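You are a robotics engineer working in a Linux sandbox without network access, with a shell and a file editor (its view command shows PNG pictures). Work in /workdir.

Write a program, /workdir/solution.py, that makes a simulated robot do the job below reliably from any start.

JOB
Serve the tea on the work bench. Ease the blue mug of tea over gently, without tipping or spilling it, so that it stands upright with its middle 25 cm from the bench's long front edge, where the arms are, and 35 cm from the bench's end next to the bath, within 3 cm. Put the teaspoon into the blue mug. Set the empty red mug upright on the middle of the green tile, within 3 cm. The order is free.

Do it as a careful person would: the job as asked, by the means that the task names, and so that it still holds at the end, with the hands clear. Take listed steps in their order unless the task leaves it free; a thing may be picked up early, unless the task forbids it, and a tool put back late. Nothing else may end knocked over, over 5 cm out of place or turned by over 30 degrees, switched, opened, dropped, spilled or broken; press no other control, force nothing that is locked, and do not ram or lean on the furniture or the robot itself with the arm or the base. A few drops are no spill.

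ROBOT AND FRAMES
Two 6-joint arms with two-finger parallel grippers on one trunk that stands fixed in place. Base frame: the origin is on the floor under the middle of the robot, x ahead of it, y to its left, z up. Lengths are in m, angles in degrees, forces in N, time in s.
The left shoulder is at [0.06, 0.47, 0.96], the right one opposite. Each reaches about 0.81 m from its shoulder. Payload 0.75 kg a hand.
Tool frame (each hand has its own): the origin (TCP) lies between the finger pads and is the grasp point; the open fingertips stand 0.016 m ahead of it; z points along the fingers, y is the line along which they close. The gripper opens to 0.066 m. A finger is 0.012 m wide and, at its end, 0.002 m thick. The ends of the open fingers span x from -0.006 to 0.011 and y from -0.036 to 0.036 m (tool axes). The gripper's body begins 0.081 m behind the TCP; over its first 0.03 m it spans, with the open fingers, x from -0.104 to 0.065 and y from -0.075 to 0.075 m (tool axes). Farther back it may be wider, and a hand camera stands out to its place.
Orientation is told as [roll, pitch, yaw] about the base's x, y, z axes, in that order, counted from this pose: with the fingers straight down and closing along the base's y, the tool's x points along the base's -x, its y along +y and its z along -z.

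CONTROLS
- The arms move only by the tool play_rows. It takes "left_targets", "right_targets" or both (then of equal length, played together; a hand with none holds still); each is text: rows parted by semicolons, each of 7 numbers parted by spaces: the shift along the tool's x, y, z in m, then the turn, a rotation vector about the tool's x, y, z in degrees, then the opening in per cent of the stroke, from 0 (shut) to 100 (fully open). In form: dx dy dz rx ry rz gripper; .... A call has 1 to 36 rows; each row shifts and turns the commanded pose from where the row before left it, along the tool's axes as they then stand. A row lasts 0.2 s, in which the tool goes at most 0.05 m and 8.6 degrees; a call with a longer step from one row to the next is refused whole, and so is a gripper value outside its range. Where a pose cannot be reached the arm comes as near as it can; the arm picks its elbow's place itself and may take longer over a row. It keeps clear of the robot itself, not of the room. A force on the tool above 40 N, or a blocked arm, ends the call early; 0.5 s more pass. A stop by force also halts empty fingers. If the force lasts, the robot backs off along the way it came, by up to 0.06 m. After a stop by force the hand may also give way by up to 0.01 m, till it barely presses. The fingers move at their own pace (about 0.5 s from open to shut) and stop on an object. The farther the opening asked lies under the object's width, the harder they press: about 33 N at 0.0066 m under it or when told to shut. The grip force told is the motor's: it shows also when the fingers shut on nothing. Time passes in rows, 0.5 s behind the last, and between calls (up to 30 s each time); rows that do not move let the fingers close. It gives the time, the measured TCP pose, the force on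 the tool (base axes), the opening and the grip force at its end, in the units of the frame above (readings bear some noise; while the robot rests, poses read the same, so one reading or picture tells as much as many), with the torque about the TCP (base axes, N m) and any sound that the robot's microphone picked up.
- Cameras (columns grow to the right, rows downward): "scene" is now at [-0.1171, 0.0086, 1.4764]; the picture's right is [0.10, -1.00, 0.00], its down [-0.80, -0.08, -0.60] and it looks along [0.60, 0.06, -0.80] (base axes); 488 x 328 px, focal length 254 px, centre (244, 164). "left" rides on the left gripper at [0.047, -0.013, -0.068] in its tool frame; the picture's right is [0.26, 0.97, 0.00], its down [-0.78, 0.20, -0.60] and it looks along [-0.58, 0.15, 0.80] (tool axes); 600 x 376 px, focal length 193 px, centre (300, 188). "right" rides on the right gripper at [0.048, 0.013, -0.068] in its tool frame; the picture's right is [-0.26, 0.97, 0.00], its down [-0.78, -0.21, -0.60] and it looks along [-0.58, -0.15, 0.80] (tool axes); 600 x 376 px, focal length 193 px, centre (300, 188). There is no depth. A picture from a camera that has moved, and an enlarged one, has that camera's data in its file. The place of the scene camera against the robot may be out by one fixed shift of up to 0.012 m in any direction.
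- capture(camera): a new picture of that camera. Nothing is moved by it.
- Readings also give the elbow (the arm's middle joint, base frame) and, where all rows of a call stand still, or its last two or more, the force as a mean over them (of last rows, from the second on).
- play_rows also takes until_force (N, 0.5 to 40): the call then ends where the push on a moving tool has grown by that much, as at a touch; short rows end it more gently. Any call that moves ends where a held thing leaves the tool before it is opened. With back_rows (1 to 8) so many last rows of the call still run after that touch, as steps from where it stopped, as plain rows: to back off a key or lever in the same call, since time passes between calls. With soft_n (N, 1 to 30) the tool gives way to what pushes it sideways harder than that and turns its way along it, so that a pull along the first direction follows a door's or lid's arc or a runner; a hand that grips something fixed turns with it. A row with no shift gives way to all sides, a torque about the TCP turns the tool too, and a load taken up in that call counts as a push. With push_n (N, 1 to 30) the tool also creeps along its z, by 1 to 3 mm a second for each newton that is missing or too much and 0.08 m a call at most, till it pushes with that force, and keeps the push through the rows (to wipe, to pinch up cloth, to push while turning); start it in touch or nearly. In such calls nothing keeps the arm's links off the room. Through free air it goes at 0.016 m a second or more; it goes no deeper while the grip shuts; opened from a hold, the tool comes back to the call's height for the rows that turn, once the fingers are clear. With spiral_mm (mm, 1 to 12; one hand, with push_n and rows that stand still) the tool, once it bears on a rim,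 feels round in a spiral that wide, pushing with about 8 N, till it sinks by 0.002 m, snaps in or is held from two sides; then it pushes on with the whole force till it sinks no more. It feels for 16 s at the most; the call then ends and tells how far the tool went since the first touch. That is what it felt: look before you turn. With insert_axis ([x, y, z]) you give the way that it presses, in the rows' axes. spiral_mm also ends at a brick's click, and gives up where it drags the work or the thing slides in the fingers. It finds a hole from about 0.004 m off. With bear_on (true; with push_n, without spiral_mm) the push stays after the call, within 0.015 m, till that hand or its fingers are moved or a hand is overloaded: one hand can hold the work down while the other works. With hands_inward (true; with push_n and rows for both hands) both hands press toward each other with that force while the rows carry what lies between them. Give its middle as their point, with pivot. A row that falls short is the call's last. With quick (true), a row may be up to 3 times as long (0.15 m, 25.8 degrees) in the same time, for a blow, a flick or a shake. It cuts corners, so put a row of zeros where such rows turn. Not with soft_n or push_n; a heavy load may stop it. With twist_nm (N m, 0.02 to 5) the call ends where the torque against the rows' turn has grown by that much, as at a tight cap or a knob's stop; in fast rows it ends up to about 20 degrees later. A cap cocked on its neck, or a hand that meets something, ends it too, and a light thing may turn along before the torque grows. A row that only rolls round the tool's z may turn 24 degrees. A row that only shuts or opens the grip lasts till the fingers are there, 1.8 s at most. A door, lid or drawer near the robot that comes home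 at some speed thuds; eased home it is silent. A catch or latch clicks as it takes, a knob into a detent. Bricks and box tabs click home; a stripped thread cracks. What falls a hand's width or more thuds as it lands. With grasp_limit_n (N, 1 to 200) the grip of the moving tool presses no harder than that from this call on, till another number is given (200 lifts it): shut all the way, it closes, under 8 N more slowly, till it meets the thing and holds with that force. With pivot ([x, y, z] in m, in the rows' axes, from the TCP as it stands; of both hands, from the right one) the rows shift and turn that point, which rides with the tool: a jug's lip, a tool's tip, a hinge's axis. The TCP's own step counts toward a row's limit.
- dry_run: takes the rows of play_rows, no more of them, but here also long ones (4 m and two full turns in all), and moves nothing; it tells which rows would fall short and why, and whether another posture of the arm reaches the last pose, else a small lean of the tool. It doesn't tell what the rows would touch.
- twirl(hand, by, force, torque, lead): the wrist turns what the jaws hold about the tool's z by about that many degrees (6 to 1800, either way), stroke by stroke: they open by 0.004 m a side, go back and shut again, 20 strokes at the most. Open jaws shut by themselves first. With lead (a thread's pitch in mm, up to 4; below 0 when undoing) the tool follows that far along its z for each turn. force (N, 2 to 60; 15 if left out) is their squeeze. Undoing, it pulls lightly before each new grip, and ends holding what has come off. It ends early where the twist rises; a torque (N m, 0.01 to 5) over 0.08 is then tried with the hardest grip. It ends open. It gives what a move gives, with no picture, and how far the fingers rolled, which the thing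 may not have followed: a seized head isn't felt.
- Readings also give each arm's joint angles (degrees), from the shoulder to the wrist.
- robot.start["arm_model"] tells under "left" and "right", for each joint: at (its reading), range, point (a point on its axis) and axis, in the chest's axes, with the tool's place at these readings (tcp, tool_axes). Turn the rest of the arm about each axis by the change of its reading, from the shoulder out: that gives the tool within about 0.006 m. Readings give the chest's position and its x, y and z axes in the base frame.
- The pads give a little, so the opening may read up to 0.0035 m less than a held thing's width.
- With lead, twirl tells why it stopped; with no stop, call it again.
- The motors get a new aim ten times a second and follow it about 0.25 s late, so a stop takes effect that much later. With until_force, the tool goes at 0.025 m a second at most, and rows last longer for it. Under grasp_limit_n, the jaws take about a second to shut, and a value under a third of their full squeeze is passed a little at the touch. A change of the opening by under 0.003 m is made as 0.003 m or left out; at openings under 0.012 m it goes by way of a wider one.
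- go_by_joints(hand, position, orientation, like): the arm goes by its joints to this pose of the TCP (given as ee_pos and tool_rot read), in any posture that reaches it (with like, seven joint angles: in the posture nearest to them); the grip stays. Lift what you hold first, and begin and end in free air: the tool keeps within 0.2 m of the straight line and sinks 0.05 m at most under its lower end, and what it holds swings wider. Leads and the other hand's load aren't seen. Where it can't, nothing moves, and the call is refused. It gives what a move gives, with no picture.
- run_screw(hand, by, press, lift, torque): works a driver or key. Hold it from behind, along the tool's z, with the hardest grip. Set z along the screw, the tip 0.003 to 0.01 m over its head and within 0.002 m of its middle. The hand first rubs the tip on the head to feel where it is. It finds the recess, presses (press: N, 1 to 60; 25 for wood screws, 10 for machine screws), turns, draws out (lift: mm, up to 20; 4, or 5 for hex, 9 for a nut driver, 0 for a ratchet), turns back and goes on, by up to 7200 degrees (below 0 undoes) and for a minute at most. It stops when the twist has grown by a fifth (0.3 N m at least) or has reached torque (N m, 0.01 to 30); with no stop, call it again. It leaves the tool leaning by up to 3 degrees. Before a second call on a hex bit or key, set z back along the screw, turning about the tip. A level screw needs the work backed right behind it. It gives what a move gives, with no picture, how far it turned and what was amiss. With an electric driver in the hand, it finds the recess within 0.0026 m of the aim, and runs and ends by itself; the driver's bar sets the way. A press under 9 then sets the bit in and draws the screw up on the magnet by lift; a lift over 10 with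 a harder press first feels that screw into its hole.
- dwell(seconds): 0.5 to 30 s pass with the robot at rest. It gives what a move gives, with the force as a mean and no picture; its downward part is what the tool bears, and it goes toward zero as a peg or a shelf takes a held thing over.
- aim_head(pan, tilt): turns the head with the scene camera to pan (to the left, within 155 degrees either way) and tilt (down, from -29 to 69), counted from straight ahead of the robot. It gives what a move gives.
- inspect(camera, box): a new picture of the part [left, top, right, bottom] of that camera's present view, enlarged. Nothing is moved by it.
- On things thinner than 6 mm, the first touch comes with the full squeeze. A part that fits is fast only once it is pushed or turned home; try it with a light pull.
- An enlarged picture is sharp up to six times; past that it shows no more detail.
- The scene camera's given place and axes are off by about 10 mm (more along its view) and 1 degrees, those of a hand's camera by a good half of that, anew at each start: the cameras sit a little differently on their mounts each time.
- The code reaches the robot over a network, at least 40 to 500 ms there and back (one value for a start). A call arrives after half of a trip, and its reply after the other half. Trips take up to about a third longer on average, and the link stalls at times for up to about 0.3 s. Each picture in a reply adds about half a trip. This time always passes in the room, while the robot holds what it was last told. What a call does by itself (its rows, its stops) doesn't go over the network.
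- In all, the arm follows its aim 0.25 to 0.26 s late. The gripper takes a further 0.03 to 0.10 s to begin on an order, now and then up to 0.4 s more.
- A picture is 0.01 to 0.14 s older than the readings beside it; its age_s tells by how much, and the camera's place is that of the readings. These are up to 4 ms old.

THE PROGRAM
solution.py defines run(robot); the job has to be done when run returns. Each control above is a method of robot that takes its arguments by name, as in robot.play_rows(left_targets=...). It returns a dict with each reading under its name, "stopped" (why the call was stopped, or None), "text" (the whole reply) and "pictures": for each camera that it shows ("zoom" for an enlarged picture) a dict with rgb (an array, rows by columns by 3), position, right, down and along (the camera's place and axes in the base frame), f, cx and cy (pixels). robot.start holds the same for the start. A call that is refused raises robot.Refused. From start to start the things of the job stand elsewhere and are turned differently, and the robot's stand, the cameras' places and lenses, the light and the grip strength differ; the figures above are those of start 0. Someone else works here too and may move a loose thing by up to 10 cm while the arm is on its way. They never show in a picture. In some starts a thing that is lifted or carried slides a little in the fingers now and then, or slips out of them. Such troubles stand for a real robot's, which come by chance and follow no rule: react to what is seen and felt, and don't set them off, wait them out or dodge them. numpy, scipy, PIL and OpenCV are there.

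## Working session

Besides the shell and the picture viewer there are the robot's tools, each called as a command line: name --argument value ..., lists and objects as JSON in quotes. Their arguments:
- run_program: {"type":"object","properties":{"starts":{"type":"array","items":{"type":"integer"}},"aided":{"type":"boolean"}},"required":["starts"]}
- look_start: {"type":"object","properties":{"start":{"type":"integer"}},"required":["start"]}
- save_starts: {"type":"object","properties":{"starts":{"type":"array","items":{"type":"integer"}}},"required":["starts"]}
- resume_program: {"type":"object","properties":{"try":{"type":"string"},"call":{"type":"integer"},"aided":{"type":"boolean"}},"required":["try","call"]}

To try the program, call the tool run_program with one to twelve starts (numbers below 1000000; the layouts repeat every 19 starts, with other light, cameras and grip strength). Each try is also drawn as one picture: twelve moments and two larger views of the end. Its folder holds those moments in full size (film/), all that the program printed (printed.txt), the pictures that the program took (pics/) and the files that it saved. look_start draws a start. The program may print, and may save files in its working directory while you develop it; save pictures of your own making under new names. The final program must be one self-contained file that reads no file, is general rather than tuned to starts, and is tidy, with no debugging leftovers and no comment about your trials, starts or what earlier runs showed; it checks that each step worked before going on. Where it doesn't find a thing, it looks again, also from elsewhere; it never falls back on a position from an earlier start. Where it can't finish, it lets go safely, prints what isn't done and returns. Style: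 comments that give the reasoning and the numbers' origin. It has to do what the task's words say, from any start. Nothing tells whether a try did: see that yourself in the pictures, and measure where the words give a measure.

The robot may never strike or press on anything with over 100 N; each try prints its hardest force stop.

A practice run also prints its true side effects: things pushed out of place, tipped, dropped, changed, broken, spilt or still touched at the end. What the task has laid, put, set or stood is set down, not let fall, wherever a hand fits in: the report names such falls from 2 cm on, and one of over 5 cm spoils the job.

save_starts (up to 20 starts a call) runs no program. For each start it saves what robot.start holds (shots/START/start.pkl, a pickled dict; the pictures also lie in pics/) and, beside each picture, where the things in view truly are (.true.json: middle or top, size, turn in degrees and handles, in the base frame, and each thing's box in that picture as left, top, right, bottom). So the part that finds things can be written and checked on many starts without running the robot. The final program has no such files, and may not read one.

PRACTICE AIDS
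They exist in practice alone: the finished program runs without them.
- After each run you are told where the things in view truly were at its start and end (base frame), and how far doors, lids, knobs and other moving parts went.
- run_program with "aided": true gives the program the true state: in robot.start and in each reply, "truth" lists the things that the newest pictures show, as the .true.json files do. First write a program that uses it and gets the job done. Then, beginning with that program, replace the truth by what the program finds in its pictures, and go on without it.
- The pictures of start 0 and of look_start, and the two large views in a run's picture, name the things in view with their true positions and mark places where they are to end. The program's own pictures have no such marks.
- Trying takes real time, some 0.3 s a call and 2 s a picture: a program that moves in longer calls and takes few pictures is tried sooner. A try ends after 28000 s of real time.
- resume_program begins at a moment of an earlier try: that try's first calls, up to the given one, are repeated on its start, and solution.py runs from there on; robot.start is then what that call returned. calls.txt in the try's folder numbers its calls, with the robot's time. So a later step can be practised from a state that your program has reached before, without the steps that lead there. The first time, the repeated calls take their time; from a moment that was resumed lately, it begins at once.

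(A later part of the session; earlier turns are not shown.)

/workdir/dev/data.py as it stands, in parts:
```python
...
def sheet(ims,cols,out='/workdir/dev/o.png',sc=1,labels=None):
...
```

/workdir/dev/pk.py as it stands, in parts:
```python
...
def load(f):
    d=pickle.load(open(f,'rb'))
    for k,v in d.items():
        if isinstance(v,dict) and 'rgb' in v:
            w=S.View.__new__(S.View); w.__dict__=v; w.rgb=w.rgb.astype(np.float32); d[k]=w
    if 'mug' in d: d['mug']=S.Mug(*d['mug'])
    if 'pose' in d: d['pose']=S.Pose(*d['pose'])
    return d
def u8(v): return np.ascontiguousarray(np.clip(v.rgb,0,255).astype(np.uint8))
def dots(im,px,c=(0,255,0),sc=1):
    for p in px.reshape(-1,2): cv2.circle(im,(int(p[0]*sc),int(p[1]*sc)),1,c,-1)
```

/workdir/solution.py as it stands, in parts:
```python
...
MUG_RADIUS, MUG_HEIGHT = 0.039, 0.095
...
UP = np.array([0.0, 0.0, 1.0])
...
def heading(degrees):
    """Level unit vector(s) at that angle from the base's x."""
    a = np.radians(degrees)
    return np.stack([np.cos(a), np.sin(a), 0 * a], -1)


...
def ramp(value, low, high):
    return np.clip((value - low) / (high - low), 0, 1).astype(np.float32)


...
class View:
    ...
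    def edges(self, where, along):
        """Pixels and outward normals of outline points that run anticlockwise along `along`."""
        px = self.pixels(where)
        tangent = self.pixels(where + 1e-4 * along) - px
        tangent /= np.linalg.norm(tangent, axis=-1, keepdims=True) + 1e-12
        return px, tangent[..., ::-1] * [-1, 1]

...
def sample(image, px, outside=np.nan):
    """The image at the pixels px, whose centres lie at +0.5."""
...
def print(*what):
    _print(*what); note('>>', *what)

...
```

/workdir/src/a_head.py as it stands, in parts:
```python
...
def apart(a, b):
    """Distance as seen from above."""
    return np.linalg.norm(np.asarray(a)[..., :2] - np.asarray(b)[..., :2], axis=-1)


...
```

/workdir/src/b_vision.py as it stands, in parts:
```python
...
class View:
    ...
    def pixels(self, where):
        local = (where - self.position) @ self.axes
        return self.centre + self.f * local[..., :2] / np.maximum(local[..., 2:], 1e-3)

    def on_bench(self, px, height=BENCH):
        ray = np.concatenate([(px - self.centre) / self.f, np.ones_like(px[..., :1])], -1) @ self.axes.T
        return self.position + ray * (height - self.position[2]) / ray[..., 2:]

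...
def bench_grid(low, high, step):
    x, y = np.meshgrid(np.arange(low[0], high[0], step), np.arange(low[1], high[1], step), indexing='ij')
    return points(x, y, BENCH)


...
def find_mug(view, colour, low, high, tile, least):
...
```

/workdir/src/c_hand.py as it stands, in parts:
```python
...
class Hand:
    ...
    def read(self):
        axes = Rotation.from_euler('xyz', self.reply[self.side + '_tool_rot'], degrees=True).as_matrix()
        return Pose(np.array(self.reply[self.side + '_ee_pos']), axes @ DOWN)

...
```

```bash
cd /workdir; cat src/c_hand.py; cat src/z_dev.py; cat dev/build.sh; cat dev/sum.sh
```

```text
# ------------------------------------------------------------------ hands

DOWN = np.diag([-1.0, 1.0, -1.0])
UPPER_ARM, FOREARM, WRIST_TO_TCP = 0.306, 0.300, 0.200
REACH = 0.585
STROKE = 0.066
CLEAR = BENCH + 0.19


class Pose(namedtuple('Pose', 'at axes')):
    def shifted(self, by):
        return Pose(self.at + by, self.axes)

    def backed(self, distance):
        return self.shifted(-distance * self.axes[:, 2])


def tool_pose(at, azimuth, lean):
    """Fingers leaning from straight down toward `azimuth`; at a lean above 0 the camera is underneath."""
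    return Pose(np.array(at, float), turn('z', azimuth) @ turn('y', -lean) @ DOWN)


def rotation_between(a, b):
    return Rotation.from_matrix(a.T @ b).as_rotvec(degrees=True)


def between(a, b, share):
    turned = Rotation.from_rotvec(share * rotation_between(a.axes, b.axes), degrees=True).as_matrix()
    return Pose(a.at + share * (b.at - a.at), a.axes @ turned)


def room(poses, opening, things):
    """The least gap between the gripper at any of these poses and any of these things."""
    half = STROKE * opening / 200 + 0.002
    fingers = [(0.003 + x * (0.006 + 0.25 * back), y * (half + min(0.46 * back, 0.025)), 0.016 - back)
               for back in (0, 0.025, 0.05, 0.075) for x in (-1, 1) for y in (-1, 1)]
    rail = [(x, y, -0.081) for x in (-0.035, 0, 0.035) for y in np.linspace(-0.075, 0.075, 7)]
    stalks = [(x, y, z) for x, z in ((-0.104, -0.081), (-0.07, -0.081), (0.065, -0.06)) for y in (-0.025, 0, 0.025)]
    where = np.array([pose.at + np.array(fingers + rail + stalks) @ pose.axes.T for pose in poses])
    return min([thing.gap(where).min() for thing in things], default=1)


def mug_room(feet, things):
    """The least gap between a mug along this path and these things; a thing that is close at the outset counts less."""
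    allowance = 0.02 * ramp(apart(feet, feet[0]), 0.03, 0)
    return min([(thing.gap(feet) - MUG_RADIUS + allowance).min() for thing in things], default=1)


class Hand:
    def __init__(self, robot, side):
        self.robot, self.side = robot, side
        sign = 1 if side == 'left' else -1
        self.shoulder = np.array([0.06, 0.47 * sign, 0.96])
        self.home = Pose(np.array([0.28, 0.5 * sign, 1.16]), DOWN)
        self.reply = robot.start
        self.aim, self.opening = self.read(), 100
        self.offset, self.twist = np.zeros(3), np.eye(3)
        view = View(robot.start['pictures'][side])
        self.camera = copy.copy(view)
        self.camera.position = (view.position - self.aim.at) @ self.aim.axes
        self.camera.axes = self.aim.axes.T @ view.axes
        self.brightest, self.calibrated = view.rgb.max(2), False

    def read(self):
        axes = Rotation.from_euler('xyz', self.reply[self.side + '_tool_rot'], degrees=True).as_matrix()
        return Pose(np.array(self.reply[self.side + '_ee_pos']), axes @ DOWN)

    @property
    def pose(self):
        read = self.read()
        return Pose(read.at + self.offset, read.axes @ self.twist)

    @property
    def width(self):
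        return self.reply[self.side + '_width']

    def at_height(self, height):
        return Pose(points(*self.pose.at[:2], height), self.pose.axes)

    def as_read(self, pose):
        return Pose(pose.at - self.offset, pose.axes @ self.twist.T)

    def azimuth(self, where):
        return bearing(where - self.shoulder)

    def forearm_axes(self, pose):
        to_wrist = pose.backed(WRIST_TO_TCP).at - self.shoulder
        span = np.linalg.norm(to_wrist)
        bend = np.arccos(min((FOREARM ** 2 + span ** 2 - UPPER_ARM ** 2) / (2 * FOREARM * span), 1))
        return turn('z', bearing(to_wrist)) @ turn('y', np.degrees(np.arccos(to_wrist[2] / span) + bend))

    def wrist_angles(self, pose):
        return Rotation.from_matrix(self.forearm_axes(pose).T @ pose.axes).as_euler('ZYZ', degrees=True)

    def stretch(self, pose):
        return np.linalg.norm(self.as_read(pose).backed(WRIST_TO_TCP).at - self.shoulder)

    def reaches(self, poses):
        for pose in poses:
            if not 0.2 < self.stretch(pose) < REACH:
                return False
            roll, bend, spin = self.wrist_angles(self.as_read(pose))
            if abs(roll) > 150 or not 18 < bend < 120 or abs(spin) > 168:
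                return False
        return True

    def raised(self, pose):
        """The pose lifted clear of all things, and drawn in toward the shoulder if it is out of reach there."""
        pose = pose.shifted(max(CLEAR - pose.at[2], 0) * UP)
        while self.stretch(pose) > REACH:
            pose = pose.shifted(-0.005 * heading(self.azimuth(pose.backed(WRIST_TO_TCP).at)))
        return pose

    def play(self, aims, opening=None, **options):
        """One row per aim; the opening changes evenly along them. Returns why it stopped early, if it did."""
        openings = np.linspace(self.opening, self.opening if opening is None else opening, len(aims) + 1)[1:]
        for first in range(0, len(aims), 36):
            rows, at = [], self.aim
            for aim, percent in zip(aims[first:first + 36], openings[first:]):
                rows.append(' '.join('%.5f' % v for v in (*(aim.at - at.at) @ at.axes, *rotation_between(at.axes, aim.axes), percent)))
                at = aim
            self.reply = self.robot.play_rows(**{self.side + '_targets': ';'.join(rows)}, **options)
            self.aim, self.opening = at, percent
            note(self.side, 't', self.reply['time_s'], len(rows), 'rows aim', at.at, 'lag', ((self.read().at - at.at) * 1000).round(), rotation_between(at.axes, self.read().axes).round(1), 'F', self.reply[self.side + '_wrist_force'], 'w', self.width, self.reply['stopped'] or '')
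            if np.linalg.norm(self.read().at - at.at) > 0.025: note(self.reply['text'][:500])  # DEV
            stopped, read = self.reply['stopped'], self.read()
            if stopped and "row's line" in stopped:
                self.aim = Pose(min((aim.at for aim in aims), key=lambda at: np.linalg.norm(at - read.at)), read.axes)
            elif stopped or np.linalg.norm(read.at - at.at) > 0.035:
                self.aim = read
            if stopped:
                return stopped
        return None

    def line(self, aim, step):
        count = max(np.linalg.norm(aim.at - self.aim.at) / step, np.linalg.norm(rotation_between(self.aim.axes, aim.axes)) / 6)
        return [between(self.aim, aim, share) for share in np.linspace(0, 1, int(count) + 2)[1:]]

    def aim_for(self, pose):
        """The command that brings the hand to `pose` if it goes on trailing as it does now."""
        wanted, read = self.as_read(pose), self.read()
        return Pose(self.aim.at + wanted.at - read.at, wanted.axes @ read.axes.T @ self.aim.axes)

    def must(self, stopped):
        if stopped:
            raise Setback(f'the {self.side} hand was stopped: {stopped}')

    def move(self, pose, step=0.015, opening=None, **options):
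        self.must(self.play(self.line(self.aim_for(pose), step), opening, **options))

    def settle(self, pose, within=0.0035, tries=2):
        for _ in range(tries):
            if np.linalg.norm(self.pose.at - pose.at) < within and np.linalg.norm(rotation_between(self.pose.axes, pose.axes)) < 3:
                break
            self.move(pose, 0.006)

    def travel(self, pose, step=0.04, opening=None):
        """Through free air: straight, the wrist's joints turning evenly, so that none meets its stop."""
        a, b = self.aim, self.as_read(pose)
        start, end = self.wrist_angles(a), self.wrist_angles(b)
        forearms = [Pose(p.at, self.forearm_axes(p)) for p in (a, b)]
        for count in itertools.count(1):
            aims = []
            for share in np.linspace(0, 1, count + 1):
                at, forearm = between(*forearms, share)
                aims.append(Pose(at, forearm @ Rotation.from_euler('ZYZ', start + share * (end - start), degrees=True).as_matrix()))
            if np.linalg.norm(b.at - a.at) < step * count and all(
                    np.linalg.norm(rotation_between(p.axes, q.axes)) < 200 * step for p, q in zip(aims, aims[1:])):
                break
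        self.must(self.play(aims[1:], opening))

    def grip(self, opening, rows=3):
        self.play([self.aim] * rows, opening)
        self.must(self.play([self.aim] * 2))

    def touch_down(self, height, beyond):
        """Sink till the hand is borne, which is expected with the TCP at `height` or up to `beyond` lower."""
        if self.pose.at[2] > height + 0.011:
            self.move(self.at_height(height + 0.008), 0.004)
        for _ in range(3):
            self.play(self.line(self.aim_for(self.at_height(height - beyond)), 0.001), until_force=7)
            if self.pose.at[2] < height + 0.003:
                break

    def withdraw(self):
        if self.pose.at[2] < CLEAR - 0.02:
            if self.opening < 30:
                self.grip(36, rows=4)
            self.play(self.line(self.as_read(self.pose.backed(0.065)), 0.012))
            self.play(self.line(self.as_read(self.raised(self.pose)), 0.03))
        if np.linalg.norm(self.aim.at - self.home.at) > 0.001:
            self.twist = np.eye(3)
            self.travel(self.home.shifted(self.offset), opening=100)

    def look(self, grain, needed=False):
        """A picture whose camera is placed by the bench's grain; this also tells where the hand truly is."""
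        view = View(self.robot.capture(camera=self.side)['pictures'][self.side])
        if not self.calibrated and self.opening == 100:
            self.brightest = np.maximum(self.brightest, view.rgb.max(2))
            shift = mount_shift(self.camera, ramp(self.brightest, 170, 70))
            if shift is not None:
                self.camera.position, self.calibrated = self.camera.position + shift, True
        pose = self.pose
        view.position, view.axes = pose.at + pose.axes @ self.camera.position, pose.axes @ self.camera.axes
        change = grain.correction(view)
        if change is None:
            note('NO GRAIN')
            if needed:
                raise Setback(f'the {self.side} camera does not recognise the bench')
            return view
        view = view.moved(change)
        axes, read = view.axes @ self.camera.axes.T, self.read()
        self.offset, self.twist = view.position - axes @ self.camera.position - read.at, read.axes.T @ axes
        note(self.side, 'true', self.pose.at, 'offset', (self.offset * 1000).round(1), 'twist', Rotation.from_matrix(axes @ read.axes.T).as_rotvec(degrees=True).round(1))
        return view


# ---- development only
import pickle as _pickle
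_log = None
def note(*what):
    global _log
    if _log is None:
        _log = open('log.txt', 'w')
    with np.printoptions(precision=4, suppress=True, linewidth=220):
        _print('  ', *what, file=_log, flush=True)

_print = print
def print(*what):
    _print(*what); note('>>', *what)

class Spy:
    def __init__(self, robot):
        self._r, self.start, self.Refused, self.n, self.seen, self.truth = robot, robot.start, robot.Refused, 0, {}, {}
    def __getattr__(self, name):
        def call(**kw):
            self.n += 1
            reply = getattr(self._r, name)(**kw)
            if name in ('capture', 'inspect'):
                note('pic', self.n, name, kw['camera'])
                for t in reply.get('truth') or []:
                    if t['name'] in ('mug', 'teaspoon', 'wall tile'):
                        key = (t['name'], tuple(t['centre']), t['yaw'], t.get('tilt'))
                        self.truth[t['name']] = t
                        if key not in self.seen:
                            self.seen[key] = 1
                            note('TRUE', *key, t.get('foot_top_z'))
            if 'sound' in str(reply.get('text', '')).lower() or 'heard' in str(reply.get('text', '')).lower():
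                note('SOUND', [l for l in reply['text'].split('\n') if 'sound' in l.lower() or 'heard' in l.lower()])
            return reply
        return call

def keep(name, **what):
    for k, v in what.items():
        if isinstance(v, View):
            v = copy.copy(v); v.rgb = v.rgb.astype(np.float16); what[k] = v.__dict__
        elif hasattr(v, '_fields'):
            what[k] = tuple(v)
    _pickle.dump(what, open('%s_%03d.pkl' % (name, SPY.n), 'wb'))

_run = run
def run(robot):
    global SPY
    SPY = Spy(robot)
    _run(SPY)
cd /workdir/src; cat a_head.py b_vision.py c_hand.py d_job.py z_dev.py $1 > ../solution.py; cd ..; python3 -c "import solution"
for d in "$@"; do echo "== $d"; grep -E "STATE|>>|PLAN|NO GRAIN|SOUND|left the tool|40 N|blocked" $d/log.txt | cut -c1-${W:-150} | sed 's/^ *//'; done
```

```bash
cd /workdir; cat src/d_job.py
```

```text
# ------------------------------------------------------------------ the job

GRIP_ON_SPOON = -0.022
CARRY = 0.024
HANDLE_SHIFT = 0.019
TOLERANCE = 0.024

MugPlan = namedtuple('MugPlan', 'cost gap hand grasp end swing bow')
SpoonPlan = namedtuple('SpoonPlan', 'cost gap hand grasp')


def foot_for(target, yaw):
    return target - HANDLE_SHIFT / 2 * heading(yaw)


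def miss(mug, target):
    return max(apart(mug.at, target), apart(mug.at + HANDLE_SHIFT * heading(mug.yaw), target))


def path(a, b, bow, step):
    """Points at most `step` apart from a to b, bowed sideways, starting and ending slowly; and their shares of the way."""
    count = int(1.5 * (apart(a, b) + 2 * abs(bow)) / step) + 3
    share = (1 - np.cos(np.linspace(0, np.pi, count))) / 2
    side = heading(bearing(b - a) + 90)
    return a + share[:, None] * (b - a) + (4 * bow * share * (1 - share))[:, None] * side, share


def carried(grasp, start, end, swing, bow, step):
    """The mug's foot and the hand's pose along a path over which the mug turns by `swing`."""
    feet, shares = path(start, end, bow, step)
    turns = [turn('z', share * swing) for share in shares]
    return feet, [Pose(foot + t @ (grasp.at - start), t @ grasp.axes) for foot, t in zip(feet, turns)]


def rim_grasp(azimuth, side, lean, mug):
    at = mug.at + 0.037 * heading(azimuth + 90 * side) + 0.082 * UP + 0.00012 * lean * heading(azimuth)
    return tool_pose(at, azimuth, lean)


def handle_grasp(yaw, lean, mug):
    return tool_pose(points(*mug.at[:2], BENCH) + 0.062 * heading(yaw) + 0.034 * UP, yaw + 180, lean)


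def spoon_grasp(skew, lean, spoon):
    """Fingertips on the bench on both sides of the handle, the bowl away from the camera."""
    pose = tool_pose(spoon.at + GRIP_ON_SPOON * heading(spoon.yaw) + 0.001 * UP, spoon.yaw + skew, lean)
    return pose.shifted(-pose.axes @ [0.003, 0, 0.016])


def dip_pose(tip, azimuth, mug, height):
    droop = np.degrees(np.arctan2(tip[2] - 0.013, -tip[0]))
    axes = tool_pose(mug.at, azimuth + 180, np.clip(droop - 68, -72, -15)).axes
    at = mug.at - 0.011 * heading(azimuth) + height * UP - axes @ tip
    return Pose(points(*at[:2], max(at[2], mug.at[2] + 0.101)), axes)


def cheapest(plans):
    return min((plan for plan in plans if plan.gap > 0.004), key=lambda plan: plan.cost, default=None)


def tightness(gap):
    return 3000 * max(0.022 - gap, 0)


class TeaService:
    def __init__(self, robot):
        self.robot = robot
        self.hands = Hand(robot, 'left'), Hand(robot, 'right')
        self.things = dict.fromkeys(('tile', 'red', 'blue', 'spoon'))
        self.spoon_given = False

    # -- looking

    def enlarged(self, area, columns, rows):
        size = np.array(self.wide.rgb.shape[1::-1])
        px = np.clip(self.wide.pixels(area), 0, size)
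        low, high = px.min(0), px.max(0)
        xs, ys = np.linspace(low[0], high[0], columns + 1), np.linspace(low[1], high[1], rows + 1)
        boxes = [[int(xs[i]), int(ys[j]), int(np.ceil(xs[i + 1])), int(np.ceil(ys[j + 1]))] for i in range(columns) for j in range(rows)]
        view = View(stitch([self.robot.inspect(camera='scene', box=box)['pictures']['zoom'] for box in boxes]))
        return view.moved(self.scene_change)

    def overview(self):
        return self.enlarged(points([0.14, 0.14, 0.85, 0.85], [-0.6, 0.6, -0.6, 0.6], BENCH), 3, 2)

    def close_up(self, where, half, height=0.1):
        return self.enlarged(where + np.array(list(itertools.product((-half, half), (-half, half), (0, height)))), 1, 1)

    def learn_bench(self):
        self.scene_change = np.zeros(6)
        for pan, tilt in ((0, 48), (-8, 44), (8, 52)):
            self.robot.aim_head(pan=pan, tilt=tilt)
            self.wide = View(self.robot.capture(camera='scene')['pictures']['scene'])
            view = self.overview()
            if found := calibrate_scene(view):
                self.scene_change, self.corner = found
                self.goal = points(*(self.corner + [0.25, 0.35]), BENCH)
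                return view.moved(self.scene_change)
        return None

    def find(self, name, view, near=None, within=0.12):
        low, high = (self.corner, FAR_CORNER) if near is None else (near[:2] - within, near[:2] + within)
        if name == 'tile':
            return find_tile(view, low, high)
        if name == 'spoon':
            return find_spoon(view, np.maximum(low, self.corner), np.minimum(high, (0.65, 0.35)))
        mug, before = find_mug(view, name, low, high, self.things['tile'], 0.35 if near is None else 0.2), self.things[name]
        if mug and before and mug.handle_seen < min(before.handle_seen, 0.15):
            return before._replace(at=mug.at)
        return mug

    def seek(self, name):
        """Look for a thing that the head does not see with the hands' cameras."""
        for hand in self.hands:
            for azimuth in (-60, -30, 0):
                azimuth *= np.sign(hand.shoulder[1])
                hand.travel(tool_pose(points(*hand.shoulder[:2], BENCH + 0.22) + 0.4 * heading(azimuth), azimuth, -10))
                if thing := self.find(name, hand.look(self.grain)):
                    break
            hand.withdraw()
            if thing:
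                return thing
        return None

    def survey(self, view):
        self.view, self.grain = view, Grain(view, self.corner, (0.85, 0.65))
        keep('survey', view=view)
        for name in ('tile', 'red', 'blue'):
            self.things[name] = self.find(name, view) or self.seek(name)
        blue, spoon = self.things['blue'], self.find('spoon', view)
        self.spoon_given = bool(blue) and not spoon and spoon_in(self.close_up(blue.at, 0.08, 0.14), blue)
        self.things['spoon'] = None if self.spoon_given else spoon or self.seek('spoon')

    def others(self, *names):
        return [thing for name, thing in self.things.items() if thing and name not in names]

    def confirm(self, hand, name):
        """Look at a thing with the hand's camera and make sure that it has stayed where it was."""
        before, view = self.things[name], hand.look(self.grain)
        keep('confirm_' + name, view=view, before=before)
        thing = self.find(name, view, before.at)
        if not thing or apart(thing.at, before.at) > 0.012 or name == 'spoon' and abs(wrap(thing.yaw - before.yaw)) > 10:
            raise Setback(f'the {NAMES[name]} is not where it was')
        self.things[name] = thing
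        return thing

    def inspect_mug(self, name, plan, planner):
        """Look steeply down on a mug, from where its handle shows, and plan anew."""
        for _ in self.hands:
            hand, at = plan.hand, self.things[name].at
            azimuth = hand.azimuth(at)
            for height, lean, back in ((0.21, 10, 0.08), (0.19, 20, 0.08), (0.19, 30, 0.09)):
                pose = tool_pose(at + height * UP - back * heading(azimuth), azimuth, lean)
                if hand.reaches([pose]):
                    break
            hand.travel(hand.raised(pose))
            self.confirm(hand, name)
            plan = planner()
            if plan and plan.hand is hand:
                note('PLAN', name, hand.side, np.array(plan.grasp.args), 'gap %.3f' % plan.gap, *plan[4:])
                return plan
            if not plan:
                break
            hand.withdraw()
        raise Setback(f'there is no way to take the {NAMES[name]}')

    # -- moves that the jobs share

    def approach(self, hand, name, grasp_at, back, opening):
        """Come to `back` short of the grasp that grasp_at(thing) gives, looking and correcting on the way."""
        hand.travel(hand.raised(grasp_at(self.things[name]).backed(back)))
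        hand.look(self.grain, needed=True)
        if not hand.calibrated:
            raise Setback(f'the {hand.side} fingertips cannot be made out')
        for distance in (back + 0.015, back):
            hand.move(grasp_at(self.things[name]).backed(distance), opening=opening)
            self.confirm(hand, name)
        return grasp_at(self.things[name])

    def shift_mug(self, hand, name, end, swing=0, bow=0, step=0.008):
        """Take the held mug's foot to `end`, turning it by `swing`, with the hand kept at its height."""
        mug = self.things[name]
        _, poses = carried(hand.pose, mug.at, points(*end[:2], mug.at[2]), swing, bow, step)
        for first in range(0, len(poses) - 1, 7):
            wanted, aim = hand.as_read(poses[first]), hand.aim_for(poses[first])
            hand.must(hand.play([Pose(pose.at + aim.at - wanted.at, pose.axes @ wanted.axes.T @ aim.axes)
                                 for pose in map(hand.as_read, poses[first + 1:first + 8])]))
            if hand.width < 0.002:
                raise Setback(f'the {NAMES[name]} has slipped from the fingers')
        self.things[name] = mug._replace(at=end, yaw=mug.yaw + swing)

    # -- the red mug

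    def plan_red(self):
        mug, tile, things, plans = self.things['red'], self.things['tile'], self.others('red', 'tile', 'spoon'), []
        for hand, lean, side, skew in itertools.product(self.hands, (15, 25, 35), (1, -1), (0, 25, -25, 50, -50)):
            azimuth = hand.azimuth(mug.at) + skew
            swing = wrap(hand.azimuth(tile.at) - hand.azimuth(mug.at))
            end = foot_for(tile.at, mug.yaw + swing)
            grasp_at = partial(rim_grasp, azimuth, side, lean)
            grasp = grasp_at(mug)
            last = carried(grasp, mug.at, end, swing, 0, 1)[1][-1]
            if abs(wrap(azimuth + 90 * side - mug.yaw)) < 55 or not hand.reaches([grasp.backed(0.085), last.backed(0.06), last.shifted(0.02 * UP)]):
                continue
            for bow in (0, 0.05, -0.05, 0.1, -0.1):
                feet, poses = carried(grasp, mug.at, end, swing, bow, 0.04)
                gap = min(room(poses, 42, things), mug_room(feet, things))
                cost = lean + abs(skew) / 3 + 200 * abs(bow) + 300 * max(hand.stretch(grasp), hand.stretch(last), 0.53) + tightness(gap)
                plans.append(MugPlan(cost, gap, hand, grasp_at, end, swing, bow))
        return cheapest(plans)

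    def set_red(self, plan):
        plan = self.inspect_mug('red', plan, self.plan_red)
        hand, tile = plan.hand, self.things['tile']
        grasp = self.approach(hand, 'red', plan.grasp, 0.07, 100)
        hand.move(grasp.backed(0.045), opening=42)
        hand.settle(grasp.backed(0.045), 0.005, 1)
        hand.move(grasp, 0.006)
        hand.settle(grasp)
        hand.grip(0)
        if not 0.002 < hand.width < 0.012:
            raise Setback('the red mug is not in the fingers')
        above_foot = hand.pose.at[2] - self.things['red'].at[2]
        try:
            lifted = hand.at_height(BENCH + CARRY + above_foot)
            hand.move(lifted, 0.005)
            hand.settle(lifted, 0.003)
            self.shift_mug(hand, 'red', plan.end, plan.swing, plan.bow, 0.012)
            now = self.find('tile', self.close_up(tile.at, 0.19), tile.at) or tile
            shift = now.at - tile.at
            if (apart(now.at, tile.at) > 0.012 and hand.reaches([hand.pose.shifted(shift)])
                    and mug_room(path(plan.end, plan.end + shift, 0, 0.02)[0], self.others('red', 'tile', 'spoon')) > 0.01):
                self.shift_mug(hand, 'red', plan.end + shift)
        finally:
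            if hand.width > 0.002:
                hand.touch_down(TILE_TOP + above_foot, 0.017)
        hand.grip(42, rows=5)

    # -- the blue mug

    def plan_blue(self, target):
        mug, things, plans = self.things['blue'], self.others('blue'), []
        for hand, part, lean, swing in itertools.product(self.hands, (1, 0.6, 0.3), (45, 38), (0, 15, -15, 30, -30, 45, -45, 60, -60)):
            end = mug.at + part * (foot_for(target, mug.yaw + swing) - mug.at)
            grasp_at = partial(handle_grasp, mug.yaw, lean)
            grasp = grasp_at(mug)
            last = carried(grasp, mug.at, end, swing, 0, 1)[1][-1]
            if not hand.reaches([grasp, grasp.backed(0.085), last, last.backed(0.06)]):
                continue
            for bow in (0, 0.02, -0.02, 0.05, -0.05, 0.1, -0.1):
                feet, poses = carried(grasp, mug.at, end, swing, bow, 0.03)
                gap = min(room(poses, 40, things), room([grasp.backed(0.07)], 100, things), mug_room(feet, things))
                cost = (150 * (1 - part) + abs(swing) * (0.3 if part == 1 else 2) - 3 * lean + 300 * abs(bow)
                        + 300 * max(hand.stretch(grasp), hand.stretch(last), 0.53) + tightness(gap))
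                plans.append(MugPlan(cost, gap, hand, grasp_at, end, swing, bow))
                if not tightness(gap):
                    break
        return cheapest(plans)

    def ease_blue(self, plan, target):
        plan = self.inspect_mug('blue', plan, partial(self.plan_blue, target))
        hand = plan.hand
        grasp = self.approach(hand, 'blue', plan.grasp, 0.07, 100)
        hand.move(grasp.backed(0.02), 0.008, opening=60)
        hand.look(self.grain)
        hand.move(grasp, 0.005)
        hand.settle(grasp)
        hand.grip(0, rows=7)
        if not 0.008 < hand.width < 0.02:
            raise Setback("the blue mug's handle is not in the fingers")
        self.shift_mug(hand, 'blue', plan.end, plan.swing, plan.bow)
        for _ in range(2):
            mug = self.find('blue', hand.look(self.grain), plan.end, 0.03)
            if not mug or apart(mug.at, plan.end) < 0.006:
                break
            self.things['blue'] = self.things['blue']._replace(at=mug.at)
            self.shift_mug(hand, 'blue', plan.end, step=0.004)
        hand.grip(60, rows=8)

    # -- the spoon

    def dip_azimuth(self, hand, mug, tip=(-0.092, 0, 0.01)):
        for skew in (35, 45, 25, 60, 10, -35, -50):
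            azimuth = hand.azimuth(mug.at) - np.sign(hand.shoulder[1]) * skew
            poses = [dip_pose(tip, azimuth, mug, height) for height in (0.012, 0.13)]
            if hand.reaches(poses) and room([poses[0], poses[0].backed(0.065)], 30, self.others('spoon', 'blue')) > 0.015:
                return azimuth
        return None

    def plan_spoon(self, mug):
        spoon, things, plans = self.things['spoon'], [mug] + self.others('spoon', 'blue', 'tile'), []
        for hand, lean, skew in itertools.product(self.hands, (5, 15), (0, 8, -8, 16, -16)):
            grasp_at = partial(spoon_grasp, skew, lean)
            grasp = grasp_at(spoon)
            if hand.reaches([grasp, grasp.backed(0.065)]) and self.dip_azimuth(hand, mug) is not None:
                gap = min(room([grasp], 38, things), room([grasp.backed(0.05)], 60, things))
                plans.append(SpoonPlan(lean + 3 * abs(skew) + 100 * hand.stretch(grasp) + tightness(gap), gap, hand, grasp_at))
        return cheapest(plans)

    def give_spoon(self, plan):
        hand = plan.hand
        note('PLAN spoon', hand.side, 'gap %.3f' % plan.gap, plan.grasp.args)
        grasp = self.approach(hand, 'spoon', plan.grasp, 0.05, 60)
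        hand.move(grasp.shifted(0.018 * UP), 0.008, opening=38)
        hand.look(self.grain)
        hand.move(grasp.shifted(0.01 * UP), 0.003)
        hand.touch_down(grasp.at[2], 0.012)
        hand.grip(0)
        if not 0.0005 < hand.width < 0.012:
            raise Setback('the teaspoon is not in the fingers')
        spoon, held = self.things['spoon'], hand.pose
        tip = (spoon.at + 0.07 * heading(spoon.yaw) + 0.012 * UP - held.at) @ held.axes
        note('tip', tip)
        try:
            hand.move(held.shifted(0.04 * UP), 0.008)
            hand.move(hand.raised(held), 0.02)
            self.dip(hand, tip)
        except Setback:
            if hand.width > 0.0005:
                hand.move(hand.at_height(BENCH + 0.23))
                hand.travel(hand.raised(held), 0.03)
                hand.move(held.shifted(0.025 * UP))
                hand.touch_down(held.at[2], 0.005)
            raise
        hand.grip(30, rows=4)

    def dip(self, hand, tip):
        mug = self.things['blue']
        for _ in range(4):
            azimuth = self.dip_azimuth(hand, mug, tip)
            if azimuth is None:
                raise Setback('the teaspoon cannot be brought over the blue mug')
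            hand.travel(dip_pose(tip, azimuth, mug, MUG_HEIGHT + 0.035), 0.03)
            hand.look(self.grain)
            if hand.width < 0.0005:
                raise Setback('the teaspoon has slipped from the fingers')
            view = self.close_up(mug.at, 0.15, 0.24)
            keep('held', view=view, pose=hand.pose, tip=tip, truth=SPY.truth.get('teaspoon'), mug=mug)
            mug = self.find('blue', view, mug.at)
            if not mug:
                raise Setback('the blue mug is out of sight')
            if apart(hand.pose.at, dip_pose(tip, azimuth, mug, 0).at) < 0.02:
                break
        else:
            raise Setback('the teaspoon does not come to hang over the blue mug')
        entry = dip_pose(tip, azimuth, mug, MUG_HEIGHT + 0.01)
        hand.move(entry, 0.006)
        hand.settle(entry, 0.004)
        hand.move(dip_pose(tip, azimuth, mug, 0.05), 0.008)
        hand.move(dip_pose(tip, azimuth, mug, 0.012), 0.005)
        hand.robot.capture(camera=hand.side)  # DEV

    # -- the order of the work

    def undone(self):
        red, blue, tile = (self.things[name] for name in ('red', 'blue', 'tile'))
        done = {'red': red and tile and miss(red, tile.at) < TOLERANCE, 'blue': blue and miss(blue, self.goal) < TOLERANCE,
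                'spoon': self.spoon_given}
        return [name for name in done if not done[name]]

    def steps(self):
        """The steps that can be taken now, the best first, each with the name of the job that it serves."""
        undone = self.undone()
        red, blue, tile, spoon = (self.things[name] for name in ('red', 'blue', 'tile', 'spoon'))
        if 'red' in undone and red and tile and (plan := self.plan_red()):
            yield 'red', partial(self.set_red, plan)
        slide = 'blue' in undone and blue and self.plan_blue(self.goal)
        now = spoon and blue and self.plan_spoon(blue)
        later = spoon and slide and self.plan_spoon(blue._replace(at=self.goal, yaw=blue.yaw + slide.swing))
        slide_first = slide and (not spoon or later and min(later.gap, slide.gap, 0.015) >= min(now.gap if now else 0, 0.015))
        if slide_first:
            yield 'blue', partial(self.ease_blue, slide, self.goal)
        if now:
            yield 'spoon', partial(self.give_spoon, now)
        elif spoon and blue:
            for distance, side in itertools.product((0.05, 0.1), (0, 40, -40, 80, -80)):
                aside = blue._replace(at=blue.at + distance * heading(bearing(blue.at - spoon.at) + side))
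                if (then := self.plan_spoon(aside)) and then.gap > 0.012 and (plan := self.plan_blue(aside.at)):
                    yield 'spoon', partial(self.ease_blue, plan, aside.at)
                    break
        if slide and not slide_first:
            yield 'blue', partial(self.ease_blue, slide, self.goal)

    def attempt(self, step):
        """Take a step and bring both hands home, whatever came of it."""
        for action in (step, *(hand.withdraw for hand in self.hands * 2)):
            try:
                action()
            except (Setback, self.robot.Refused) as trouble:
                print('Setback:', trouble)

    def serve(self):
        self.attempt(lambda: None)
        view = self.learn_bench()
        if view is None:
            return list(JOBS)
        tries = dict.fromkeys(JOBS, 0)
        while True:
            self.attempt(partial(self.survey, view))
            t = self.things
            note('STATE', self.undone(), 'red %.3f' % miss(t['red'], t['tile'].at) if t['red'] and t['tile'] else None, 'blue %.3f' % miss(t['blue'], self.goal) if t['blue'] else None)
            steps = [(name, step) for name, step in self.steps() if tries[name] < 6]
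            if not steps:
                return self.undone()
            name, step = min(steps, key=lambda option: tries[option[0]] // 3)
            tries[name] += 1
            self.attempt(step)
            view = self.overview()


def run(robot):
    undone = TeaService(robot).serve()
    for name in undone:
        print('Not done:', JOBS[name])
    if not undone:
        print('The tea is served.')
```

```bash
cd /workdir; ls runs | tail -20; ls runs/013_* | head -80; cat dev/pk.py; cat dev/t_hang.py; cat dev/data.py | head -60
```

```text
007_start15
007_start16
007_start17
007_start18
008_start0
009_start0
009_start1
009_start5
010_start0
010_start1
011_start0
011_start1
012_start0
012_start1
013_start1
013_start16
013_start2
013_start3
013_start4
013_start5
runs/013_start1:
calls.txt
confirm_blue_045.pkl
confirm_blue_049.pkl
confirm_blue_051.pkl
confirm_red_012.pkl
confirm_red_016.pkl
confirm_red_018.pkl
confirm_spoon_075.pkl
confirm_spoon_077.pkl
confirm_spoon_112.pkl
confirm_spoon_125.pkl
confirm_spoon_138.pkl
confirm_spoon_151.pkl
confirm_spoon_164.pkl
film
film.png
held_089.pkl
held_092.pkl
log.txt
pics
printed.txt
solution.py
survey_010.pkl
survey_043.pkl
survey_071.pkl
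survey_108.pkl
survey_121.pkl
survey_134.pkl
survey_147.pkl
survey_160.pkl
survey_173.pkl

runs/013_start16:
calls.txt
confirm_blue_043.pkl
confirm_blue_047.pkl
confirm_blue_049.pkl
confirm_red_012.pkl
confirm_red_016.pkl
confirm_red_018.pkl
confirm_spoon_074.pkl
confirm_spoon_076.pkl
film
film.png
held_088.pkl
in_104.pkl
log.txt
pics
printed.txt
solution.py
survey_010.pkl
survey_041.pkl
survey_070.pkl
survey_103.pkl

runs/013_start2:
calls.txt
confirm_blue_068.pkl
confirm_blue_072.pkl
confirm_blue_074.pkl
confirm_red_012.pkl
confirm_red_016.pkl
confirm_red_018.pkl
confirm_red_035.pkl
confirm_red_039.pkl
confirm_red_041.pkl
confirm_spoon_103.pkl
confirm_spoon_105.pkl
film
film.png
held_116.pkl
in_132.pkl
log.txt
pics
printed.txt
solution.py
survey_010.pkl
survey_033.pkl
survey_066.pkl
import sys,glob,pickle,numpy as np,cv2
sys.path.insert(0,'/workdir'); sys.path.insert(0,'/workdir/dev')
import solution as S
from data import sheet
S.note=lambda *a:None; S.keep=lambda *a,**k:None
def load(f):
    d=pickle.load(open(f,'rb'))
    for k,v in d.items():
        if isinstance(v,dict) and 'rgb' in v:
            w=S.View.__new__(S.View); w.__dict__=v; w.rgb=w.rgb.astype(np.float32); d[k]=w
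    if 'mug' in d: d['mug']=S.Mug(*d['mug'])
    if 'pose' in d: d['pose']=S.Pose(*d['pose'])
    return d
def u8(v): return np.ascontiguousarray(np.clip(v.rgb,0,255).astype(np.uint8))
def dots(im,px,c=(0,255,0),sc=1):
    for p in px.reshape(-1,2): cv2.circle(im,(int(p[0]*sc),int(p[1]*sc)),1,c,-1)
from pk import *
import time
ims=[];lab=[]
out=[]
R=sys.argv[1]
S.note=lambda *a: out.append(' '.join(str(np.round(x,3)) if isinstance(x,np.ndarray) else str(x) for x in a))
for f in sorted(glob.glob(f'../runs/{R}_*/held_*.pkl')):
    d=load(f); v=d['view']; p=d['pose']; im=u8(v); t=v.pixels(p.at+p.axes@d['tip']); dots(im,t)
    n=int(f[-7:-4]); g=[x for x in sorted(glob.glob(f[:-12]+'survey_*.pkl')) if int(x[-7:-4])<n][-1]
    t0=time.time(); h=S.find_hang(v,load(g)['view'],p,S.Hang(d['tip'],5))
    print(f[8:],d['tip'].round(3),out[-1],'true tilt',d['truth'] and d['truth']['tilt'])
    if h: dots(im,v.pixels(p.at+p.axes@h.tip),(255,0,0))
    c=t.astype(int); im=np.pad(im,((150,150),(150,150),(0,0)))[c[1]+30:c[1]+190,c[0]+100:c[0]+200]
    ims.append(im); lab.append(f.split('/')[2][4:])
sheet(ims,9,labels=lab,sc=1.5)
for d in sorted(glob.glob(f'../runs/{R}_*')):
    vs=[load(f)['view'] for f in sorted(glob.glob(d+'/survey_*.pkl'))]; r=[]
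    for b,v in zip(vs,vs[1:]):
        m=S.find_mug(v,'blue',np.array([.3,-.3]),np.array([.6,.3]),None,.35)
        S.spoon_in(v,b,m); r.append(out[-1][-4:])
    print(d[8:],r)
import pickle,glob,numpy as np,cv2
def load(s):
    f=(glob.glob(f'/workdir/runs/00[67]_start{s}/**/data.pkl',recursive=True))[0]
    return pickle.load(open(f,'rb'))
def get(d,tag): return [e for e in d['data'] if e['tag']==tag]
def sheet(ims,cols,out='/workdir/dev/o.png',sc=1,labels=None):
    ims=[cv2.resize(np.ascontiguousarray(i),None,fx=sc,fy=sc,interpolation=cv2.INTER_AREA if sc<1 else cv2.INTER_CUBIC) for i in ims]
    ims=[i if i.ndim==3 else np.dstack([i]*3) for i in ims]
    H=max(i.shape[0] for i in ims);W=max(i.shape[1] for i in ims)
    M=np.zeros((-(-len(ims)//cols)*H,cols*W,3),np.uint8)
    for k,i in enumerate(ims):
        i=np.ascontiguousarray(i)
        if labels is not None: cv2.putText(i,str(labels[k]),(4,16),0,0.55,(0,255,255),1)
        M[k//cols*H:k//cols*H+i.shape[0],k%cols*W:k%cols*W+i.shape[1]]=i
    cv2.imwrite(out,M[:,:,::-1])
```

```bash
cd /workdir/dev; cat > t_in.py <<'E'
from pk import *
ims=[];lab=[]
for d in sorted(glob.glob(f'../runs/{sys.argv[1]}_*')):
    fs=sorted(glob.glob(d+'/survey_*.pkl')); vs=[load(f)['view'] for f in fs]
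    hs=[int(f[-7:-4]) for f in sorted(glob.glob(d+'/held_*.pkl'))]
    if not hs: continue
    k=[i for i,f in enumerate(fs) if int(f[-7:-4])>hs[0]][0]
    for v in (vs[k-1],vs[k]):
        m=S.find_mug(v,'blue',np.array([.3,-.3]),np.array([.6,.3]),None,.35)
        c=v.pixels(m.at+.1*S.UP).astype(int)
        ims.append(u8(v)[c[1]-80:c[1]+70,c[0]-75:c[0]+75]); lab.append(d[-7:])
sheet(ims,6,labels=lab,sc=1.8)
E
python3 t_in.py 013
```

```text
(no output)
```

View /workdir/dev/o.png

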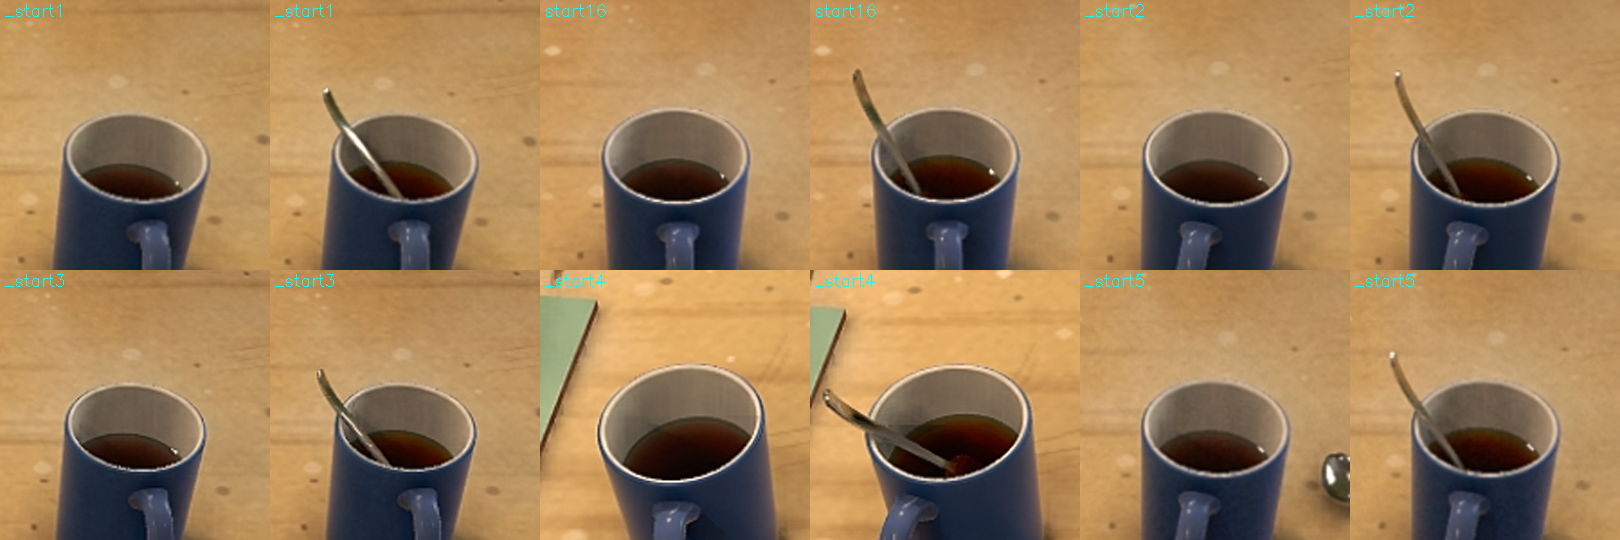

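```bash
cd /workdir/dev; cat > t_in2.py <<'E'
from pk import *
from solution import *
def spoon_in(view, mug, off=0.0045, k=(0.04,0.25)):
    yaw, slope, skew, rise = np.meshgrid(np.arange(0, 360, 2), np.arange(0.3, 0.95, 0.1), np.linspace(-0.3, 0.3, 7), np.linspace(-0.03, 0.025, 28), indexing='ij')
    along = heading(yaw) * slope[..., None] + heading(yaw + 90) * skew[..., None] + UP
    px, out = view.edges(mug.at + 0.033 * heading(yaw) + MUG_HEIGHT * UP + rise[..., None] * along, along)
    out *= off * view.f / np.linalg.norm(mug.at - view.position)
    level = np.log(view.rgb + 40)
    on, left, right = (sample(level, px + k * out, 0) for k in (0, -1, 1))
    ridge = np.minimum(np.linalg.norm(on - left, axis=-1), np.linalg.norm(on - right, axis=-1))
    ridge = ridge - 0.5*np.linalg.norm(left-right,axis=-1)
    s = ramp(ridge, *k).mean(-1)
    i=np.unravel_index(s.argmax(), s.shape)
    return s.max(), px[i]
ims=[];lab=[]
for d in sorted(glob.glob(f'../runs/{sys.argv[1]}_*')):
    fs=sorted(glob.glob(d+'/survey_*.pkl')); vs=[load(f)['view'] for f in fs]
    r=[]
    for v in vs[:5]:
        m=S.find_mug(v,'blue',np.array([.3,-.3]),np.array([.6,.3]),None,.35)
        s,px=spoon_in(v,m); r.append('%.2f'%s)
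        c=v.pixels(m.at+.1*S.UP).astype(int); im=u8(v); dots(im,px[::4])
        ims.append(im[c[1]-70:c[1]+50,c[0]-65:c[0]+65]); lab.append(r[-1])
    print(d,r)
sheet(ims,9,labels=lab,sc=1.3)
E
time python3 t_in2.py 013
```

```text
../runs/013_start1 ['0.31', '0.32', '0.34', '0.92', '0.91']
../runs/013_start16 ['0.31', '0.30', '0.34', '0.80']
../runs/013_start2 ['0.47', '0.44', '0.45', '0.32', '0.82']
../runs/013_start3 ['0.30', '0.30', '0.30', '0.93']
../runs/013_start4 ['0.36', '0.36', '0.36', '1.00', '1.00']
../runs/013_start5 ['0.36', '0.37', '0.35', '0.37', '0.87']
real	0m6.678s
user	0m5.790s
sys	0m0.559s
```

View /workdir/dev/o.png

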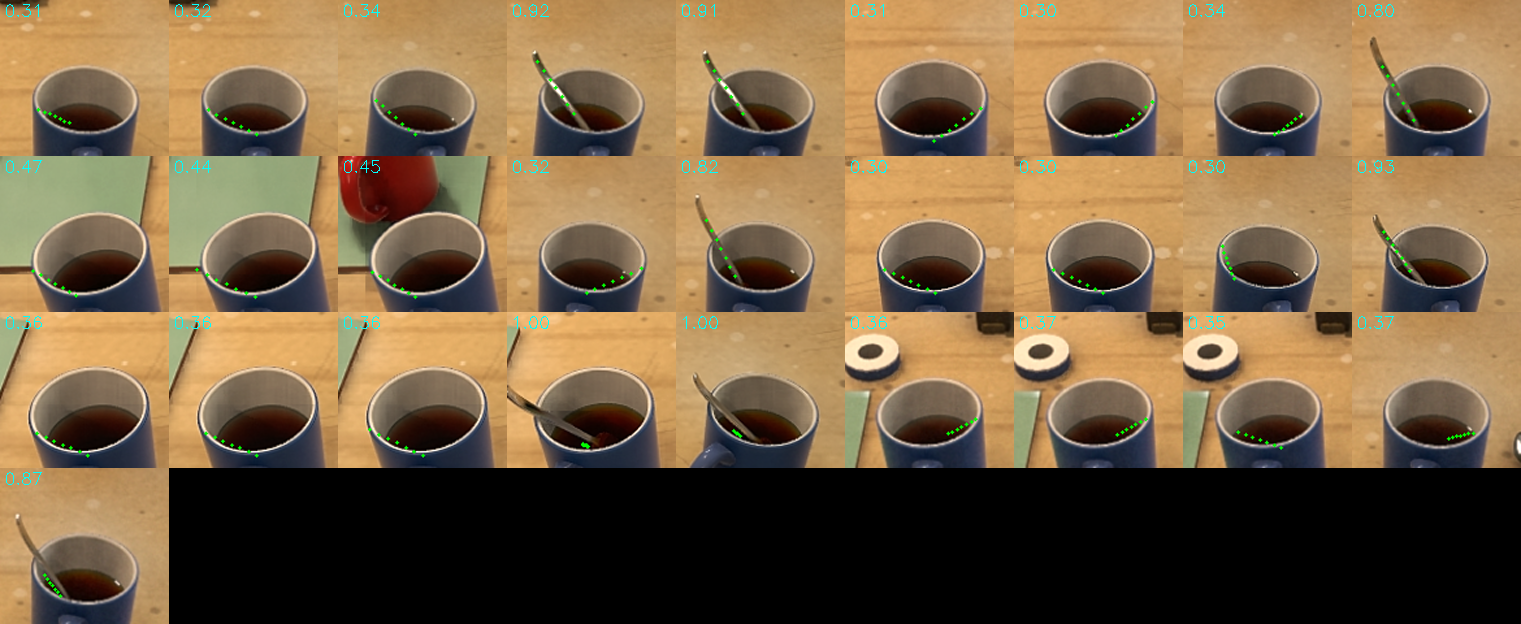

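```bash
cd /workdir/dev; python3 - <<'E'
s=open('t_in2.py').read()
a=s.index('def spoon_in'); b=s.index('ims=[]')
s=s[:a]+'''def spoon_in(view, mug):
    around = bench_grid((-0.036, -0.036), (0.037, 0.037), 0.002) * [1, 1, 0]
    middles = view.pixels(mug.at + MUG_HEIGHT * UP + around[apart(around, 0 * UP) < 0.037])
    metre = view.f / np.linalg.norm(mug.at + MUG_HEIGHT * UP - view.position)
    along = heading(np.arange(0, 180, 4))[:, None, None, :2] * metre
    streaks = middles[:, None] + along * np.linspace(-0.025, 0.025, 24)[:, None]
    level = np.log(view.rgb + 40)
    on, left, right = (sample(level, streaks + side * along[..., ::-1] * [-1, 1], 0) for side in (0, -0.0045, 0.0045))
    to_left, to_right, across = (np.linalg.norm(a - b, axis=-1) for a, b in ((on, left), (on, right), (left, right)))
    s = ramp(np.minimum(to_left, to_right) - across / 2, 0.04, 0.25).mean(-1)
    i=np.unravel_index(s.argmax(), s.shape)
    return s.max(), streaks[i]
'''+s[b:]
open('t_in2.py','w').write(s)
E
time python3 t_in2.py 013
```

```text
../runs/013_start1 ['0.52', '0.52', '0.44', '0.99', '1.00']
../runs/013_start16 ['0.59', '0.57', '0.46', '0.81']
../runs/013_start2 ['0.76', '0.76', '0.72', '0.46', '0.81']
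../runs/013_start3 ['0.50', '0.49', '0.44', '0.92']
../runs/013_start4 ['0.72', '0.74', '0.73', '0.83', '0.83']
../runs/013_start5 ['0.55', '0.53', '0.55', '0.47', '0.80']
real	0m7.812s
user	0m7.562s
sys	0m0.767s
```

```bash
cd /workdir/dev; python3 - <<'E'
s=open('t_in2.py').read()
s=s.replace("    s = ramp(np.minimum(to_left, to_right) - across / 2, 0.04, 0.25).mean(-1)","    off_rim = np.abs(apart(view.on_bench(streaks, mug.at[2] + MUG_HEIGHT), mug.at) - 0.037) > 0.004\n    s = (ramp(np.minimum(to_left, to_right) - across / 2, 0.04, 0.25) * off_rim).mean(-1)")
open('t_in2.py','w').write(s)
E
time python3 t_in2.py 013
```

```text
../runs/013_start1 ['0.20', '0.21', '0.30', '0.88', '0.88']
../runs/013_start16 ['0.13', '0.15', '0.17', '0.71']
../runs/013_start2 ['0.42', '0.42', '0.42', '0.20', '0.67']
../runs/013_start3 ['0.24', '0.23', '0.15', '0.79']
../runs/013_start4 ['0.14', '0.14', '0.14', '0.66', '0.67']
../runs/013_start5 ['0.26', '0.26', '0.24', '0.20', '0.64']
real	0m10.547s
user	0m10.043s
sys	0m1.051s
```

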